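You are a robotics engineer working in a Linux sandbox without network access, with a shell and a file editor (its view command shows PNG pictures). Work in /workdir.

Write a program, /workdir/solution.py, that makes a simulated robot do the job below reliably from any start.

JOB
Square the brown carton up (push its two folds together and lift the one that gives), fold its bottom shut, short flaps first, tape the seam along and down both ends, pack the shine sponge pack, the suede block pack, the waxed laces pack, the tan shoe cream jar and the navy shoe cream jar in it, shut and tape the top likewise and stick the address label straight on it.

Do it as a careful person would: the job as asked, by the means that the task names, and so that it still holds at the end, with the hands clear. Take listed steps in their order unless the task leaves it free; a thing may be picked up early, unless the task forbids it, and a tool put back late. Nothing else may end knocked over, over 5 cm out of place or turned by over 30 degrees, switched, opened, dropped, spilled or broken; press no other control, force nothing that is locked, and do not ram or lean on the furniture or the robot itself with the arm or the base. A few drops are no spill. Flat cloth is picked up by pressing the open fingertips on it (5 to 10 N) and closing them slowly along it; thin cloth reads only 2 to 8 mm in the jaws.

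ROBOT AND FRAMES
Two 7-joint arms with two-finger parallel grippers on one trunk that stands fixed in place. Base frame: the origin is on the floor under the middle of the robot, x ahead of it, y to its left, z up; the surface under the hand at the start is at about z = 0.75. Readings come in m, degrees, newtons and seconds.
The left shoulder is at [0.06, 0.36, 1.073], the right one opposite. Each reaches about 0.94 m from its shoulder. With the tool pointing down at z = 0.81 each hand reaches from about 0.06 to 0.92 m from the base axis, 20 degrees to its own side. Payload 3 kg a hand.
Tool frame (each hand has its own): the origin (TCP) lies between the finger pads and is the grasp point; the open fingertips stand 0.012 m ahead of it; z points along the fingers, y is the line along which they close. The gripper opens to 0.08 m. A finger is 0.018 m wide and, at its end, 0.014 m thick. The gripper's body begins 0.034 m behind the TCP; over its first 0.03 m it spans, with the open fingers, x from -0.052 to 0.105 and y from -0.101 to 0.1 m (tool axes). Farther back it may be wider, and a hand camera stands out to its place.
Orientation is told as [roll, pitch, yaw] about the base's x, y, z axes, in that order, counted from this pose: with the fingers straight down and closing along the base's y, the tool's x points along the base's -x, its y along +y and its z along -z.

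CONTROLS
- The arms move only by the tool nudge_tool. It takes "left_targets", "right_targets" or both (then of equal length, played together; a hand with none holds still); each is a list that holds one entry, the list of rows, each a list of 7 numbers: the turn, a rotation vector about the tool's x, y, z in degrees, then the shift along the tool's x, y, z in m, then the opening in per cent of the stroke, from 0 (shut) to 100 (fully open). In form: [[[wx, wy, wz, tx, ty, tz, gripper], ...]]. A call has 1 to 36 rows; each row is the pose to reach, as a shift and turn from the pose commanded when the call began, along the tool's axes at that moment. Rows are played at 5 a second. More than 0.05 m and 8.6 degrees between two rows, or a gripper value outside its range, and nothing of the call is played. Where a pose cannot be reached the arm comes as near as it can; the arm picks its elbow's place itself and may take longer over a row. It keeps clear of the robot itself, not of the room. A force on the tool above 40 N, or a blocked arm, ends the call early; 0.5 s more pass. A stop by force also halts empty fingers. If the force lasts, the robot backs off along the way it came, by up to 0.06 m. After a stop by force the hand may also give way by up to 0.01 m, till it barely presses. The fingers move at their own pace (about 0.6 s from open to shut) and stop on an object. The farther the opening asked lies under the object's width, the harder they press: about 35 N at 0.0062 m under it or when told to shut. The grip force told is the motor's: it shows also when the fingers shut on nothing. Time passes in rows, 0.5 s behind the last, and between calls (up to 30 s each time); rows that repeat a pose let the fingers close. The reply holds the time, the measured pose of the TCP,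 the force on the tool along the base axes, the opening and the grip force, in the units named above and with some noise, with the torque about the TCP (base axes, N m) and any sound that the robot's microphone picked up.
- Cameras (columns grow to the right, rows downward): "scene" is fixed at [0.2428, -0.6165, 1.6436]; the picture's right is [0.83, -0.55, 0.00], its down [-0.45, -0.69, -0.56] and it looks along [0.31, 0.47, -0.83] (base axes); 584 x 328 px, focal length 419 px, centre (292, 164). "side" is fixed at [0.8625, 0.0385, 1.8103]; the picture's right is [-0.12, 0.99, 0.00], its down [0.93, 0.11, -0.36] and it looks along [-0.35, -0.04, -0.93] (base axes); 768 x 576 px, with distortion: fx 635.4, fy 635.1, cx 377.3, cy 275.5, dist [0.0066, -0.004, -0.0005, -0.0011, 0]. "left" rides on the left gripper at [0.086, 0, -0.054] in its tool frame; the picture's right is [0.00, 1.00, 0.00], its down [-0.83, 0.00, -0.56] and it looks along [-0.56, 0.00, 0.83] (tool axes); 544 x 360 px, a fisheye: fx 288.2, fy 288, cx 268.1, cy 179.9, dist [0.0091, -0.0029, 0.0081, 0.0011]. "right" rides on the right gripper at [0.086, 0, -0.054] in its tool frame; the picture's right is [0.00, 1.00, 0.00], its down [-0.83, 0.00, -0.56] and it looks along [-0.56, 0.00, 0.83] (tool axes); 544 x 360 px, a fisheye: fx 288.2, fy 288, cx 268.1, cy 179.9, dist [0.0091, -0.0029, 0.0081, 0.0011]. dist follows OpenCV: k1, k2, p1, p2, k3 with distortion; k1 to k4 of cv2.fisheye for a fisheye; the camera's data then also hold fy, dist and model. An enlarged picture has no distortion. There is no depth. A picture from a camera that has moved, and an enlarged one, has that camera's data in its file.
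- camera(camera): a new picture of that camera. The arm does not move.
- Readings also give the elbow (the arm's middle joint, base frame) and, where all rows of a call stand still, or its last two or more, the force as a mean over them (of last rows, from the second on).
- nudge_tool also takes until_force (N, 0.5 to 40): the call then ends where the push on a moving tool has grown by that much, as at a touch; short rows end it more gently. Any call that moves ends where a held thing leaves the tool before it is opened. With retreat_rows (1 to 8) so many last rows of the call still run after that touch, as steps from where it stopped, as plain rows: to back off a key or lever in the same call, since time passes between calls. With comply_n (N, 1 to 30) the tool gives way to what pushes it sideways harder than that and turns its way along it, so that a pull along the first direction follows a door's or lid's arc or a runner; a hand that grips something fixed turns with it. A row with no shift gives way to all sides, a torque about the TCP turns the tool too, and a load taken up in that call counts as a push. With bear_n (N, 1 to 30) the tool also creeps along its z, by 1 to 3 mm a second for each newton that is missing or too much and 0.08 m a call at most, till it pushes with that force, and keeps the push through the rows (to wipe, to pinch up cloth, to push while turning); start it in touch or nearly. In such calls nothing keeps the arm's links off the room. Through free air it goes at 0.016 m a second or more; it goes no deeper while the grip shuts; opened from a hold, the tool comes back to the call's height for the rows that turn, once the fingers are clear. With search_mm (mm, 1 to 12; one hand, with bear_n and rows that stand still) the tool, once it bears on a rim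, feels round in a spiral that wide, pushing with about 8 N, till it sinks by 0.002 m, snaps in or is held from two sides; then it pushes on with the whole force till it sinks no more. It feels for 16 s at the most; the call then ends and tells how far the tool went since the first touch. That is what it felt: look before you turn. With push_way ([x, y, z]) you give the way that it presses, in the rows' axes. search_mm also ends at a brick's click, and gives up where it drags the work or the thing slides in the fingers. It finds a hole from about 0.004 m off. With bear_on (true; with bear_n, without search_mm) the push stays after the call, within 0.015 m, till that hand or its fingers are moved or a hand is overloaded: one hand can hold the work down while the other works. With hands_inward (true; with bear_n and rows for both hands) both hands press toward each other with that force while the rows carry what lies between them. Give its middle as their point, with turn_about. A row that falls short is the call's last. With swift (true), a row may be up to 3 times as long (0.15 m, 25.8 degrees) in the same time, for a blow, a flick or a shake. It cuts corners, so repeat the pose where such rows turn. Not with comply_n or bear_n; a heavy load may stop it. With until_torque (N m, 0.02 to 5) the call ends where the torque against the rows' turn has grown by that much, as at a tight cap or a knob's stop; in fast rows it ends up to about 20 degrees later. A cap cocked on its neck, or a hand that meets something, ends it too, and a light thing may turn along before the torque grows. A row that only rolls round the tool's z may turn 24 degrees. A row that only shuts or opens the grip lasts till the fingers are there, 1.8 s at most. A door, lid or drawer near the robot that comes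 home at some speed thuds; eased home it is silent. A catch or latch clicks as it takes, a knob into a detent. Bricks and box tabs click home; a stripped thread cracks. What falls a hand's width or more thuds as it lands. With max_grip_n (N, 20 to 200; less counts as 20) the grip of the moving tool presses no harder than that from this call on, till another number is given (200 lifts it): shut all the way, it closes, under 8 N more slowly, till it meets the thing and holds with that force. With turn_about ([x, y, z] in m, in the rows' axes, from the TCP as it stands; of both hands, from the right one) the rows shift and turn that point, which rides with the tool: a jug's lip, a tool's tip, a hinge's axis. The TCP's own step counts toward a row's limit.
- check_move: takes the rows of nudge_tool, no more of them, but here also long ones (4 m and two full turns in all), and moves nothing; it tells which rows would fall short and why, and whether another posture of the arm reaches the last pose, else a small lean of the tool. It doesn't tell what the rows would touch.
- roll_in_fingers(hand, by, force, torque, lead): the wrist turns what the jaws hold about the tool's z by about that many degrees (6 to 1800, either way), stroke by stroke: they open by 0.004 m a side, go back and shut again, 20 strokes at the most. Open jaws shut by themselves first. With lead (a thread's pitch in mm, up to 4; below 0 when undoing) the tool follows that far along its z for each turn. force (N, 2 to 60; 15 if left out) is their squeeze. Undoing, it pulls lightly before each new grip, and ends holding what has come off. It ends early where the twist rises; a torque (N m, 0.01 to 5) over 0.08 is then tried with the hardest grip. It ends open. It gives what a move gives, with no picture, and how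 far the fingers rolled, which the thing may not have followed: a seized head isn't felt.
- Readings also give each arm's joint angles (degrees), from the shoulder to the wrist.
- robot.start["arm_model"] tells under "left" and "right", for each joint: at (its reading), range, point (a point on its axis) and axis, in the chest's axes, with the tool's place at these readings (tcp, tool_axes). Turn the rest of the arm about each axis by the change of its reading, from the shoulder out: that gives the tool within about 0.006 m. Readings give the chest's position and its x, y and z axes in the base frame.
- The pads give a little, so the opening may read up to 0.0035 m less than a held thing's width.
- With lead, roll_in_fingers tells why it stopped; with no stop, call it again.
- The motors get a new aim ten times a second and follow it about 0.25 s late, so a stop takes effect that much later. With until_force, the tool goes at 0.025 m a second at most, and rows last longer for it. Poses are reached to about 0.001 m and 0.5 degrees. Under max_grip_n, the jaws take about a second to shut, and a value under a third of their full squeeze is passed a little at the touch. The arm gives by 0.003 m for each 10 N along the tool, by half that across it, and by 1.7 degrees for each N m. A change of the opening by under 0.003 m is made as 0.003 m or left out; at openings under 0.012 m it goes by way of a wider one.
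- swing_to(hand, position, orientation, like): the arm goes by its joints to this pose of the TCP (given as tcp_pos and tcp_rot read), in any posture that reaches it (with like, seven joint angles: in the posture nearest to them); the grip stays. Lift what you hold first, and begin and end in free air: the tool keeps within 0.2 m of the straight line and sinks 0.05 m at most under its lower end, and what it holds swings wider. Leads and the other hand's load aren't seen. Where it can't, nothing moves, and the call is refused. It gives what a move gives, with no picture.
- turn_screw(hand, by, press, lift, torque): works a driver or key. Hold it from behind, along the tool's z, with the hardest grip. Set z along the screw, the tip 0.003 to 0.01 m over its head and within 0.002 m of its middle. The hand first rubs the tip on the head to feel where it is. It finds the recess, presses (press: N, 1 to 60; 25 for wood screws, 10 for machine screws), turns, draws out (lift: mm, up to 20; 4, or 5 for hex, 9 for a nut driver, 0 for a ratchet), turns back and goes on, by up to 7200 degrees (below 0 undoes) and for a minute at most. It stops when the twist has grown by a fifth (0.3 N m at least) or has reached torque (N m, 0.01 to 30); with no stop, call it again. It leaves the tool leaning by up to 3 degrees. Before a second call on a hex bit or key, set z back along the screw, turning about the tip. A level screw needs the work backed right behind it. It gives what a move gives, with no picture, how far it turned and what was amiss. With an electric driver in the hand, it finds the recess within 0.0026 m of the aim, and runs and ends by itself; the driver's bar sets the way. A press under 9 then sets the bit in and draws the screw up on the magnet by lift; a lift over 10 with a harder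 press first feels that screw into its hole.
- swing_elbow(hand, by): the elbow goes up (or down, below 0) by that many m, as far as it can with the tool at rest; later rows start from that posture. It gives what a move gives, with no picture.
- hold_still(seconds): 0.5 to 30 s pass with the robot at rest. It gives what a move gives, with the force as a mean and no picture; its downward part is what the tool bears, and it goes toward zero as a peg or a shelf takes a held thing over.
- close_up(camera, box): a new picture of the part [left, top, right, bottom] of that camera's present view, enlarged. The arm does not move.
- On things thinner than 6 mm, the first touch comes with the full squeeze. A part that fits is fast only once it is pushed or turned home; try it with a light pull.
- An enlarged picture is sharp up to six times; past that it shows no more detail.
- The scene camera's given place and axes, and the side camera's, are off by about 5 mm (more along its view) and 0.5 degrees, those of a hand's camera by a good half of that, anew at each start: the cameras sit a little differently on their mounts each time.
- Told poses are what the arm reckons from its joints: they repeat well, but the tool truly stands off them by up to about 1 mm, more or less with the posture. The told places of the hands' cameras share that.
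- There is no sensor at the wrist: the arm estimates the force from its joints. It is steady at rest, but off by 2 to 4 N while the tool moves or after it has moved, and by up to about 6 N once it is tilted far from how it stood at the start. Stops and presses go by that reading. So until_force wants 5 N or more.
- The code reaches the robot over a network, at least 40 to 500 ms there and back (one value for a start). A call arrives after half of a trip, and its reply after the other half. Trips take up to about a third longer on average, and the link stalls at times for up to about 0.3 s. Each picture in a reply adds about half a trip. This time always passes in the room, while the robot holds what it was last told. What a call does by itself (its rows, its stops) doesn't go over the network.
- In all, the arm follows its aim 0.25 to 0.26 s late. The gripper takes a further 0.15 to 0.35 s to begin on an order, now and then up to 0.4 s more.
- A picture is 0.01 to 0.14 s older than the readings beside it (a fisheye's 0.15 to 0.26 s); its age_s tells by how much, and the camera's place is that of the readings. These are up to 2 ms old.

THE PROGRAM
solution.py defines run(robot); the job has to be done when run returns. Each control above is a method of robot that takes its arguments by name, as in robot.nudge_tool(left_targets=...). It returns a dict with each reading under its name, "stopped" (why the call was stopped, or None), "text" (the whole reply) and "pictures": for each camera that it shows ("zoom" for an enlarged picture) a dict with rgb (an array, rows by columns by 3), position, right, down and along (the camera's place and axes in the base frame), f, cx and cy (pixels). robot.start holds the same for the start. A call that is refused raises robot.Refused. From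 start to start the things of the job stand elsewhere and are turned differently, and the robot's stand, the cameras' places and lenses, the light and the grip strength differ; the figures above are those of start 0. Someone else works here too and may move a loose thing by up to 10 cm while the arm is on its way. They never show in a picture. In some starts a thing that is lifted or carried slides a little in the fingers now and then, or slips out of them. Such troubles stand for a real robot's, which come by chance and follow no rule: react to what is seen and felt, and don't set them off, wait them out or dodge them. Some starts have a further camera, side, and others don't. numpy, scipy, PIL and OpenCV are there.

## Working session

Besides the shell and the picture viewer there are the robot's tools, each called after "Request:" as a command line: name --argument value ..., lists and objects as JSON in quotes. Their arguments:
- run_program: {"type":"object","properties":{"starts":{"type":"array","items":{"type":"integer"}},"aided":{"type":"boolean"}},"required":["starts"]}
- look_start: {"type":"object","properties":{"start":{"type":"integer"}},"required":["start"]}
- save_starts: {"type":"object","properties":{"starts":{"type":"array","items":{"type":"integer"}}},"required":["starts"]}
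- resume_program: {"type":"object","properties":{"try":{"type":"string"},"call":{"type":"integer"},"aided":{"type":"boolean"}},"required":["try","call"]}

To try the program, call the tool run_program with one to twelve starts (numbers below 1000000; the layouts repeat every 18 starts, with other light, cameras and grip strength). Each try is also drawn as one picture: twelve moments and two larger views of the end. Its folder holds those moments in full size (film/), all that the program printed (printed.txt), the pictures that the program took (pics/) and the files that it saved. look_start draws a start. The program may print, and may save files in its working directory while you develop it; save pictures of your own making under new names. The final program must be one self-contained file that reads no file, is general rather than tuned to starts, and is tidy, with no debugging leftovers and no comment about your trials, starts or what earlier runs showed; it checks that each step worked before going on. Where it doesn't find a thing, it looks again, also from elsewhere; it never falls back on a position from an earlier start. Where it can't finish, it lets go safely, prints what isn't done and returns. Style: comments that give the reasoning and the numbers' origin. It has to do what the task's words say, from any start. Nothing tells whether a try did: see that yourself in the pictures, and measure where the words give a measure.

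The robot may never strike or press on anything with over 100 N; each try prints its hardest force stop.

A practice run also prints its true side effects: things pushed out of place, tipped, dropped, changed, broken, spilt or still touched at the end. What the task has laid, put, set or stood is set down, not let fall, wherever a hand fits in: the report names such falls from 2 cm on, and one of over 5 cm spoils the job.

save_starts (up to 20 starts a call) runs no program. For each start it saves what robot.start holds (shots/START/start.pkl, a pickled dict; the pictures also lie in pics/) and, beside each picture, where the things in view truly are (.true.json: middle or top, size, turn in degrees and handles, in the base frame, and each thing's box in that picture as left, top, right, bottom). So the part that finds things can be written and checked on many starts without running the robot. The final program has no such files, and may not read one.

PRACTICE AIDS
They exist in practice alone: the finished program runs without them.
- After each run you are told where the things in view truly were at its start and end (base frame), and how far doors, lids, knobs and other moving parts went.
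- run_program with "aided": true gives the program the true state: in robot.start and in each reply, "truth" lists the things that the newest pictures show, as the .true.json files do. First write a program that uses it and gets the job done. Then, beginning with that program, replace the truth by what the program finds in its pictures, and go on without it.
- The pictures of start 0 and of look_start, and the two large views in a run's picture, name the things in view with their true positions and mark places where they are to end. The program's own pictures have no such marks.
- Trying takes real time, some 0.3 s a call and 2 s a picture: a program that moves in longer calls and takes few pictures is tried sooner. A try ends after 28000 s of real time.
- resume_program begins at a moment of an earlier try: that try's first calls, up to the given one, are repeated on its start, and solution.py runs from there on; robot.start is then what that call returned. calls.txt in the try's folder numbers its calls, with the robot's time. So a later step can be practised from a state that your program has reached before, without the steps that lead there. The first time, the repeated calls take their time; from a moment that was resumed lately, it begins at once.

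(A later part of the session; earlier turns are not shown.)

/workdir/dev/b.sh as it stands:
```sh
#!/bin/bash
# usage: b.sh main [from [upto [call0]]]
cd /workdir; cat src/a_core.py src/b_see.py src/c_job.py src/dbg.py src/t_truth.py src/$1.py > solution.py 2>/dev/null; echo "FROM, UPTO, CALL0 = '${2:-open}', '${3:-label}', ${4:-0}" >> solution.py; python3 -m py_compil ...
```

```bash
cd /workdir; cat dev/views.py dev/cam.py dev/logs.sh; cat tmp/c1.py; cat dev/dry.py
```

```text
import json, glob, sys, numpy as np
from PIL import Image
def load(run, tags=None):
    files = sorted(glob.glob(f'{run}/pics/*.png'), key=lambda f: int(f.split('/')[-1].split('_')[0])); V = [json.loads(l) for l in open(f'{run}/views.json')]
    files = files[len(files) - len(V):]; out = []
    for v, f in zip(V, files):
        assert f.endswith(v['camera'] + '.png'), (f, v['camera'])
        if tags and v['tag'] not in tags: continue
        P = json.load(open(f[:-4] + '.json'))
        for k in ('position', 'right', 'down', 'along', 'dist'):
            if k in P: P[k] = np.array(P[k], float)
        P['rgb'] = np.array(Image.open(f).convert('RGB')); P.update(v); P['file'] = f; P['T'] = {t['name']: t for t in v['truth'] or []}; out.append(P)
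    return out
def sheet(images, cols, width, out='/workdir/tmp/a.png', labels=None):
    import cv2
    ims = [cv2.resize(np.ascontiguousarray(i), (width, int(i.shape[0] * width / i.shape[1])), interpolation=cv2.INTER_AREA) for i in images]; h = max(i.shape[0] for i in ims)
    S = np.zeros((h * -(-len(ims) // cols), width * cols, 3), np.uint8)
    for k, i in enumerate(ims):
        if labels: cv2.putText(i, labels[k], (3, 12), cv2.FONT_HERSHEY_SIMPLEX, 0.42, (255, 255, 0), 1, cv2.LINE_AA)
        S[k // cols * h:k // cols * h + i.shape[0], k % cols * width:(k % cols + 1) * width] = i if i.ndim == 3 else i[..., None]
    Image.fromarray(S).save(out)
if __name__ == '__main__':
    V = load(sys.argv[1], sys.argv[4].split(',') if len(sys.argv) > 4 else None); V = [v for v in V if v['camera'] in ('left', 'right')]
    sheet([v['rgb'] for v in V], int(sys.argv[2]), int(sys.argv[3]), labels=[f"{v['n']} {v['camera'][0]} {v['tag']}" for v in V])
import numpy as np, cv2
def project(P, X):
    X = np.asarray(X, float); d = X - P['position']
    a, b, c = d @ P['right'], d @ P['down'], d @ P['along']
    fy = P.get('fy', P['f']); k = P.get('dist')
    if P.get('model') == 'fisheye':
        r = np.hypot(a, b) + 1e-12; th = np.arctan2(r, c); t2 = th * th
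        s = th * (1 + t2 * (k[0] + t2 * (k[1] + t2 * (k[2] + t2 * k[3])))) / r
        x, y = a * s, b * s
    else:
        c = np.maximum(c, 1e-6); x, y = a / c, b / c
        if k is not None:
            r2 = x * x + y * y; g = 1 + r2 * (k[0] + r2 * (k[1] + r2 * k[4]))
            x, y = x * g + 2 * k[2] * x * y + k[3] * (r2 + 2 * x * x), y * g + k[2] * (r2 + 2 * y * y) + 2 * k[3] * x * y
    return np.stack([P['cx'] + P['f'] * x, P['cy'] + fy * y], -1)
def rays(P, uv):
    uv = np.asarray(uv, float); fy = P.get('fy', P['f']); k = P.get('dist')
    x = (uv[..., 0] - P['cx']) / P['f']; y = (uv[..., 1] - P['cy']) / fy
    if P.get('model') == 'fisheye':
        rd = np.hypot(x, y) + 1e-12; th = rd.copy()
        for _ in range(8):
            t2 = th * th; th = rd / (1 + t2 * (k[0] + t2 * (k[1] + t2 * (k[2] + t2 * k[3]))))
        a, b, c = x / rd * np.sin(th), y / rd * np.sin(th), np.cos(th)
    else:
        a, b = x, y
        if k is not None:
            for _ in range(6):
                r2 = a * a + b * b; g = 1 + r2 * (k[0] + r2 * (k[1] + r2 * k[4]))
                a, b = (x - 2 * k[2] * a * b - k[3] * (r2 + 2 * a * a)) / g, (y - k[2] * (r2 + 2 * b * b) - 2 * k[3] * a * b) / g
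        c = np.ones_like(a)
    d = a[..., None] * P['right'] + b[..., None] * P['down'] + c[..., None] * P['along']
    return d / np.linalg.norm(d, axis=-1, keepdims=True)
def on_z(P, uv, z):
    d = rays(P, uv); return P['position'] + d * ((z - P['position'][2]) / d[..., 2])[..., None]
def ortho(P, z, x0, x1, y0, y1, res):
    xs = np.arange(x1, x0, -res); ys = np.arange(y1, y0, -res)
    X = np.stack(list(np.meshgrid(xs, ys, indexing='ij')) + [np.full((len(xs), len(ys)), z)], -1)
    uv = project(P, X).astype(np.float32)
    return cv2.remap(P['rgb'], uv[..., 0], uv[..., 1], cv2.INTER_LINEAR)
def load(path):
    import json
    from PIL import Image
    P = json.load(open(path + '.json'))
    for k in ('position', 'right', 'down', 'along', 'dist'):
        if k in P: P[k] = np.array(P[k], float)
    P['rgb'] = np.array(Image.open(path + '.png').convert('RGB'))
    return P
#!/bin/bash
# usage: logs.sh nruns [pic...]  : tails of the last n runs' logs, montage of the named pictures
cd /workdir; rm -f tmp/a.png; n=$1; shift; F=""
for R in $(ls -d runs/* | sort -V | tail -$n); do echo "== $R"; awk '/^    [lr] \[/{sub(/^ +/,""); printf " | %s", $0; next} {printf "\n%s", $0}' $R/log.txt | grep -E "${G:-.}" | sed -E "${Q:-s/ q \[[^]]*\] sw -?[0-9]+//g}; s/ t=[0-9.]+ //" | cut -c1-${W:-220} | tail -${N:-60}; for p in "$@"; do for q in $R/$p.png; do [ -f $q ] && F="$F $q"; done; done; done
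echo; date +%T; [ -n "$F" ] && python3 dev/mont.py tmp/a.png ${C:-3} ${PW:-480} $F
import sys, itertools, time; sys.path.insert(0,'/workdir/dev')
import numpy as np, cv2, views, cam
from scipy import optimize
from scipy.spatial.transform import Rotation
def cam_rays(P, uv):
    Q = dict(P, right=np.array([1.,0,0]), down=np.array([0,1.,0]), along=np.array([0,0,1.])); return cam.rays(Q, uv)
def meet(pi, a, pj, b):
    d = pj - pi; n = np.cross(a, b); nn = (n * n).sum(-1) + 1e-9; s = (np.cross(d, b) * n).sum(-1) / nn
    return n @ d / np.sqrt(nn), pi[2] + s * a[..., 2], s
def calibrate(Ps, name=''):
    sift = cv2.SIFT_create(nfeatures=0, contrastThreshold=0.02, enable_precise_upscale=True); F = []; t = time.time()
    A = [Rotation.from_matrix(np.column_stack([P['right'], P['down'], P['along']])).as_matrix() for P in Ps]
    for P in Ps:
        g = cv2.cvtColor(P['rgb'], cv2.COLOR_RGB2GRAY); g = cv2.normalize(g, None, 0, 255, cv2.NORM_MINMAX)
        k, d = sift.detectAndCompute(g, None); uv = np.array([p.pt for p in k]); ok = (cam.on_z(P, uv, 0.76)[:, 0] > EDGE) & (np.array([p.size for p in k]) < 12)
        F.append((cam_rays(P, uv[ok]), d[ok]))
    pairs = []
    for i, j in itertools.combinations(range(len(Ps)), 2):
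        if np.linalg.norm(Ps[i]['position'] - Ps[j]['position']) < 0.05 or min(len(F[i][0]), len(F[j][0])) < 3: continue
        M = [m for m, n in cv2.BFMatcher().knnMatch(F[i][1], F[j][1], k=2) if m.distance < 0.85 * n.distance]
        a, b = F[i][0][[m.queryIdx for m in M]], F[j][0][[m.trainIdx for m in M]]
        g, z, s = meet(Ps[i]['position'], a @ A[i].T, Ps[j]['position'], b @ A[j].T); ok = (np.abs(g) < 0.015) & (z > 0.73) & (z < 0.95) & (s > 0.15)
        if ok.sum(): pairs.append((i, j, a[ok], b[ok]))
    def gaps(x):
        T = Rotation.from_rotvec(x[:3]).as_matrix(); out = []
        for i, j, a, b in pairs:
            g, z, s = meet(Ps[i]['position'] + A[i] @ x[3:], a @ (A[i] @ T).T, Ps[j]['position'] + A[j] @ x[3:], b @ (A[j] @ T).T); out.append(g / s)
        return np.concatenate(out)
    x = np.zeros(6); g = gaps(x)
    for sd in (0.006, 0.0015):
        r = optimize.least_squares(lambda x: np.r_[np.arcsinh(gaps(x) / sd) if 0 else gaps(x) / sd, x[:3] / 0.005, x[3:] / 0.003], x, loss='cauchy', x_scale=0.003); x = r.x
    g2 = gaps(x); cov = np.linalg.inv(r.jac.T @ r.jac)
    print(f'  {name:8s} n', len(g), 'med px', (288 * np.median(np.abs(g))).round(2), (288 * np.median(np.abs(g2))).round(2), 'rot', np.degrees(r.x[:3]).round(2), 't', (r.x[3:] * 1000).round(1), 'sd', np.degrees(np.sqrt(np.diag(cov))[:3]).round(2), (np.sqrt(np.diag(cov))[3:] * 1000).round(1), 'at .4:', (1000 * (x[3:] + np.cross(x[:3], [0, 0, 0.4]))).round(1), round(time.time() - t, 1))
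    return r.x
if __name__ == '__main__':
  for s, EDGE in ((22, 0.36), (34, 0.57), (19, 0.46), (29, 0.51)):
    V = views.load(f'/workdir/runs/057_start{s}')
    for h in ('left', 'right'):
        print(s, h)
        calibrate([v for v in V if v['camera'] == h and v['tag'] in ('survey', 'flat')], 'five'); calibrate([v for v in V if v['camera'] == h and v['tag'] in ('survey', 'flat', 'open', 'stood', 'squared', 'gun', 'tape end', 'top end', 'item', 'label', 'turned', 'end')], 'all')
"""Kinematic stand-in for the robot: min-norm local IK, clearances against a box model of the table's things."""
import sys, json, glob, math, pickle, numpy as np
sys.path.insert(0, '/workdir/dev')
import ak
from scipy.spatial.transform import Rotation as Rot
DOWN = np.diag([-1., 1, -1])
def frames(h, q):
    r = np.radians(q) * ak.SG[h]; S = ak.SH[h]; A = np.zeros((7, 3)); P = np.zeros((7, 3))
    R = np.eye(3); A[0] = R[:, 2]; R = R @ ak.Rz(r[0]); A[1] = R[:, 1]; R = R @ ak.Ry(r[1]); A[2] = R[:, 2]; R = R @ ak.Rz(r[2]); P[:3] = S
    E = S + R @ ak.UA; P[3] = E; A[3] = R[:, 1]; R = R @ ak.Ry(r[3]); W = E + R @ ak.FA; P[4] = P[5] = W
    A[4] = R[:, 2]; R = R @ ak.Rz(r[4]); A[5] = R[:, 1]; R5 = R; R = R @ ak.Ry(r[5]); p = W + R @ ak.HA; P[6] = p; A[6] = R[:, 2]
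    return p, R @ ak.Rz(r[6]), P, A * ak.SG[h][:, None], R5
def logm(M):
    v = np.array([M[2, 1] - M[1, 2], M[0, 2] - M[2, 0], M[1, 0] - M[0, 1]]) / 2; s = np.linalg.norm(v)
    return v if s < 1e-9 else v / s * math.atan2(s, (np.trace(M) - 1) / 2)
def ik(h, p, R, q, it=25):
    lo, hi = ak.LIM[h][:, 0] + 0.5, ak.LIM[h][:, 1] - 0.5; q = q.copy()
    for _ in range(it):
        pp, RR, P, A, _ = frames(h, q); er = np.r_[p - pp, 0.3 * logm(R @ RR.T)]
        if np.linalg.norm(er) < 3e-4: break
        J = np.vstack([np.cross(A, pp - P).T, 0.3 * A.T])
        for _ in range(3):
            dq = np.degrees(J.T @ np.linalg.solve(J @ J.T + 2e-4 * np.eye(6), er))
            bad = ((q <= lo + 1e-9) & (dq < 0)) | ((q >= hi - 1e-9) & (dq > 0))
            if not bad.any(): break
            J[:, bad] = 0
        q = np.clip(q + dq * min(1, 12 / (np.abs(dq).max() + 1e-12)), lo, hi)
    return q, np.linalg.norm(er)
def grid(xs, ys, zs): return np.array([(x, y, z) for x in xs for y in ys for z in zs], float)
BODY = np.vstack([grid((-.02, .02), np.linspace(-.1, .1, 9), (-.034,)), grid((-.032, .032), np.linspace(-.1, .1, 7), (-.06, -.1)),
                  grid((.075, .106), (-.02, .02), (-.048, -.078)), grid((-.052,), (-.03, .03), (-.04, -.077)),
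                  [(.044 * math.cos(a), .044 * math.sin(a), z) for a in np.arange(0, 6.28, 0.785) for z in (-.11, -.15, -.19)]])
def hand_pts(g): 
    w = g * 0.0004
    return np.vstack([BODY, grid((-.009, .009), (-w - .014, w + .014), (.012,)), grid((-.009, .009), (-w - .02, w + .02), (-.02,))])
def spheres(h, q):
    p, R, P, A, R5 = frames(h, q); S, E, W = P[0], P[3], P[4]; top = p - R[:, 2] * 0.2071
    return np.array([np.r_[S + (E - S) * k, .07] for k in (0.3, .65, 1)] + [np.r_[E + (W - E) * k, .062] for k in (.25, .5, .75)] + [np.r_[W, .058], np.r_[top, .052], np.r_[top - R[:, 2] * .04, .052]])
def things(s):
    T = {}
    for f in glob.glob(f'/workdir/shots/{s}/pics/*.true.json'):
        for t in json.load(open(f))['things']: T[t['name']] = t
    if 'order board' not in T:
        c = T['shine sponge pack']['centre']; T['order board'] = dict(centre=[c[0] - .057, c[1] + .041, .754], yaw=T['shine sponge pack']['yaw'] + 3)
    return T
def obstacles(T):
    L = T['address label']; a = L['yaw'] + 90; f = np.array([math.cos(math.radians(a)), math.sin(math.radians(a)), 0]); e = np.array([-f[1], f[0], 0])
    H = np.array(L['centre']) - .019 * f + .14 * e; H[2] = 0; up = lambda z: np.array([0, 0, z])
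    O = {'feeder': (H + .045 * f - .14 * e + up(.796), (.06, .06, .0385), a), 'gun': (H + .16 * f + .018 * e + up(.788), (.085, .062, .029), a), 'handle': (H + up(.78), (.06, .016, .02), a),
         'leaflet': (np.array([H[0] + .42, H[1] + .17, .84]), (.08, .2, .09), 0), 'table': (np.array([H[0] - .135 + .5, 0, .7]), (.5, 1, .05), 0)}
    for n, t in T.items():
        if 'pack' in n or 'jar' in n: O[n.split()[0]] = (np.array(t['centre']), np.array(t['size']) / 2, t['yaw'])
    return O
def box_dist(pts, box):
    c, half, yaw = box; d = np.abs((pts - c) @ ak.Rz(math.radians(yaw))) - half
    return np.linalg.norm(np.maximum(d, 0), axis=1) + np.minimum(d.max(1), 0)
class Dry:
    class Refused(Exception): pass
    def __init__(s, layout, verbose=0):
        st = pickle.load(open(f'/workdir/shots/{layout}/start.pkl', 'rb')); s.T = things(layout); s.O = obstacles(s.T); s.verbose = verbose
        s.q = {h: np.array(st[h + '_joint angles'], float) for h in ('left', 'right')}; s.g = {h: 100. for h in s.q}; s.t = 0; s.n = 0
        s.cmd = {h: frames(h, s.q[h])[:2] for h in s.q}; s.start = s.reply(); s.notes = []; s.ignore = set(); s.tag = ''; s.held = {}
    def reply(s, stopped=None):
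        r = dict(stopped=stopped, text='', time=round(s.t, 1))
        for h, q in s.q.items():
            p, R = frames(h, q)[:2]
            r.update({h + '_tcp_pos': p.tolist(), h + '_tcp_rot': Rot.from_matrix(R @ DOWN.T).as_euler('xyz', degrees=True).tolist(), h + '_ft_force': [0, 0, 0], h + '_torque': [0, 0, 0],
                      h + '_grip_width': round(s.g[h] * .0008, 4), h + '_grip_force': 0, h + '_elbow': frames(h, q)[2][3].tolist(), h + '_joint angles': q.tolist()})
        return r
    def note(s, key, value):
        s.notes.append((s.n, key, value))
    def check(s, moved):
        pts = {}; sp = {h: spheres(h, s.q[h]) for h in s.q}
        for h in s.q:
            p, R = frames(h, s.q[h])[:2]; pts[h] = p + np.vstack([hand_pts(s.g[h])] + ([s.held[h]] if h in s.held else [])) @ R.T
        for h in moved:
            m = ak.margin(h, s.q[h])
            if m < 3: s.note(h[0] + ' limit j%d' % (1 + np.argmin(np.minimum(s.q[h] - ak.LIM[h][:, 0], ak.LIM[h][:, 1] - s.q[h]))), m)
            for n, B in s.O.items():
                if n in s.ignore: continue
                d = min(box_dist(pts[h] if n != 'table' else pts[h][:len(BODY)], B).min(), (box_dist(sp[h][:, :3], B) - sp[h][:, 3]).min())
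                if d < 0.006: s.note(h[0] + ' hits ' + n, d)
        a, b = sp['left'], sp['right']
        d = min((np.linalg.norm(a[:, None, :3] - b[None, :, :3], axis=2) - a[:, None, 3] - b[None, :, 3]).min(), np.linalg.norm(pts['left'][:, None] - pts['right'][None], axis=2).min() - .005,
                (np.linalg.norm(pts['left'][:, None] - b[None, :, :3], axis=2) - b[None, :, 3]).min(), (np.linalg.norm(pts['right'][:, None] - a[None, :, :3], axis=2) - a[None, :, 3]).min())
        if d < 0.02: s.note('arms', d)
    def nudge_tool(s, left_targets=None, right_targets=None, **kw):
        s.n += 1; rows = {h: r[0] for h, r in (('left', left_targets), ('right', right_targets)) if r}; base = dict(s.cmd); err = {h: 0 for h in rows}
        n = len(next(iter(rows.values()))); assert n <= 36
        for i in range(n):
            for h, r in rows.items():
                p0, R0 = base[h]; p = p0 + R0 @ r[i][3:6]; R = R0 @ Rot.from_rotvec(np.radians(r[i][:3])).as_matrix()
                assert np.linalg.norm(p - s.cmd[h][0]) <= 0.0501 and np.degrees(np.linalg.norm(logm(R @ s.cmd[h][1].T))) <= 8.61, 'row too long'
                q, e = ik(h, p, R, s.q[h]); jump = np.abs(q - s.q[h]).max()
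                if jump > 30: s.note(h[0] + ' fast', -jump)
                s.q[h] = q; s.cmd[h] = (p, R); s.g[h] = r[i][6]; err[h] = max(err[h], e)
            s.check(rows)
        for h in rows:
            if err[h] > 0.002: s.note(h[0] + ' SHORT', -err[h]); s.cmd[h] = frames(h, s.q[h])[:2]
        s.t += n * 0.2 + 0.8
        return s.reply()
    def swing_to(s, hand, position, orientation, like):
        s.n += 1; p = np.array(position); R = Rot.from_euler('xyz', orientation, degrees=True).as_matrix() @ DOWN; q0 = s.q[hand]; q1 = np.array(like); p0 = frames(hand, q0)[0]; off = sink = 0
        for k in np.linspace(0, 1, 14)[1:]:
            s.q[hand] = q0 + (q1 - q0) * k; x = frames(hand, s.q[hand])[0]; d = p - p0; u = np.clip((x - p0) @ d / (d @ d + 1e-9), 0, 1)
            off = max(off, np.linalg.norm(x - p0 - d * u)); sink = max(sink, min(p[2], p0[2]) - x[2]); s.check([hand])
        if off > 0.18: s.note(hand[0] + ' swing off', -off)
        if sink > 0.045: s.note(hand[0] + ' swing sinks', -sink)
        s.cmd[hand] = (p, R); s.t += 3
        return s.reply()
    def swing_elbow(s, hand, by):
        s.n += 1; q = s.q[hand]; z1 = frames(hand, q)[2][3][2] + by; p, R = s.cmd[hand]
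        for _ in range(200):
            pp, RR, P, A, _ = frames(hand, q); left = z1 - P[3][2]
            if abs(left) < 0.002: break
            N = np.linalg.svd(np.vstack([np.cross(A, pp - P).T, A.T]))[2][-1]; rate = np.cross(A[:3], P[3] - P[:3])[:, 2] @ N[:3]
            q2 = ik(hand, p, R, q + np.sign(rate * left) * N * 1.0)[0]
            if ak.margin(hand, q2) < 1 and ak.margin(hand, q2) < ak.margin(hand, q) + 1e-6: break
            q = q2
        s.q[hand] = q; s.check([hand]); s.t += 2
        return s.reply()
    def hold_still(s, seconds): s.n += 1; s.t += seconds; return s.reply()
    def camera(s, camera): s.n += 1; return dict(pictures={camera: None}, truth=[])
    def report(s, tags):
        out = {}
        for n, k, v in s.notes:
            tag = next((t for m, t in tags if m >= n), '?'); out[(tag, k)] = min(out.get((tag, k), 9e9), v)
        return '; '.join(f'{t}: {k} {v:.3f}' if abs(v) < 1 else f'{t}: {k} {v:.0f}' for (t, k), v in out.items())
def load(files, verbose):
    ns = {}; tags = []
    ns.update(CALL0=0)
    for f in files: exec(compile(open(f).read(), f, 'exec'), ns)
    def show(b, tag='', hands=None):
        tags.append((b.robot.n, tag))
        if verbose and (verbose is True or any(v in tag for v in verbose)):
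            for h in hands or getattr(b, 'moved', ()): print(f'   {tag:10s}', h[0], np.round(b.pos(h), 3), np.round(b.robot.q[h]).astype(int), 'sw', round(ak.swivel(h, b.robot.q[h])))
    ns.update(show=show, log=lambda *a: None, truth=lambda *a, **k: None, save=lambda *a: None, record=lambda *a: None, TAGS=tags)
    return ns
if __name__ == '__main__':
    from multiprocessing import Pool
    main = sys.argv[1]; layouts = range(18) if sys.argv[2] == 'all' else [int(v) for v in sys.argv[2].split(',')]
    verbose = (sys.argv[3] == 'v' or sys.argv[3].split(',')) if len(sys.argv) > 3 else False
    def one(s):
        ns = load(['src/a_core.py', 'src/b_see.py', 'src/c_job.py', 'src/t_truth.py', f'src/{main}.py'], verbose); r = Dry(s); b = ns['Rig'](r); end = ''
        try: ns['dry'](b, r.T)
        except ns['Failed'] as e: end = 'FAILED ' + str(e) + ' after ' + str(ns['TAGS'][-2:])
        return f'{s:2d} t={r.t:.0f} n={r.n} {r.report(ns["TAGS"])} {end}'
    if verbose:
        for s in layouts: print(one(s))
    else:
        with Pool(2) as pool:
            for line in pool.imap(one, layouts): print(line, flush=True)
```

```bash
cd /workdir; dev/b.sh m3; ls runs | tail -12; python3 dev/views.py runs/057_start22 4 1600 survey flat slid open 2>&1 | tail
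```

```text
built m3
049_start5
050_start5
051_start5
052_start5
053_start5
054_start5
055_start5
056_start5
057_start19
057_start22
057_start29
057_start34
```

```bash
cd /workdir; python3 dev/views.py runs/057_start22 4 460 "survey,flat,flat hover,slid,open,stood,squared,short" 2>&1 | tail -3
```

```text
(no output)
```

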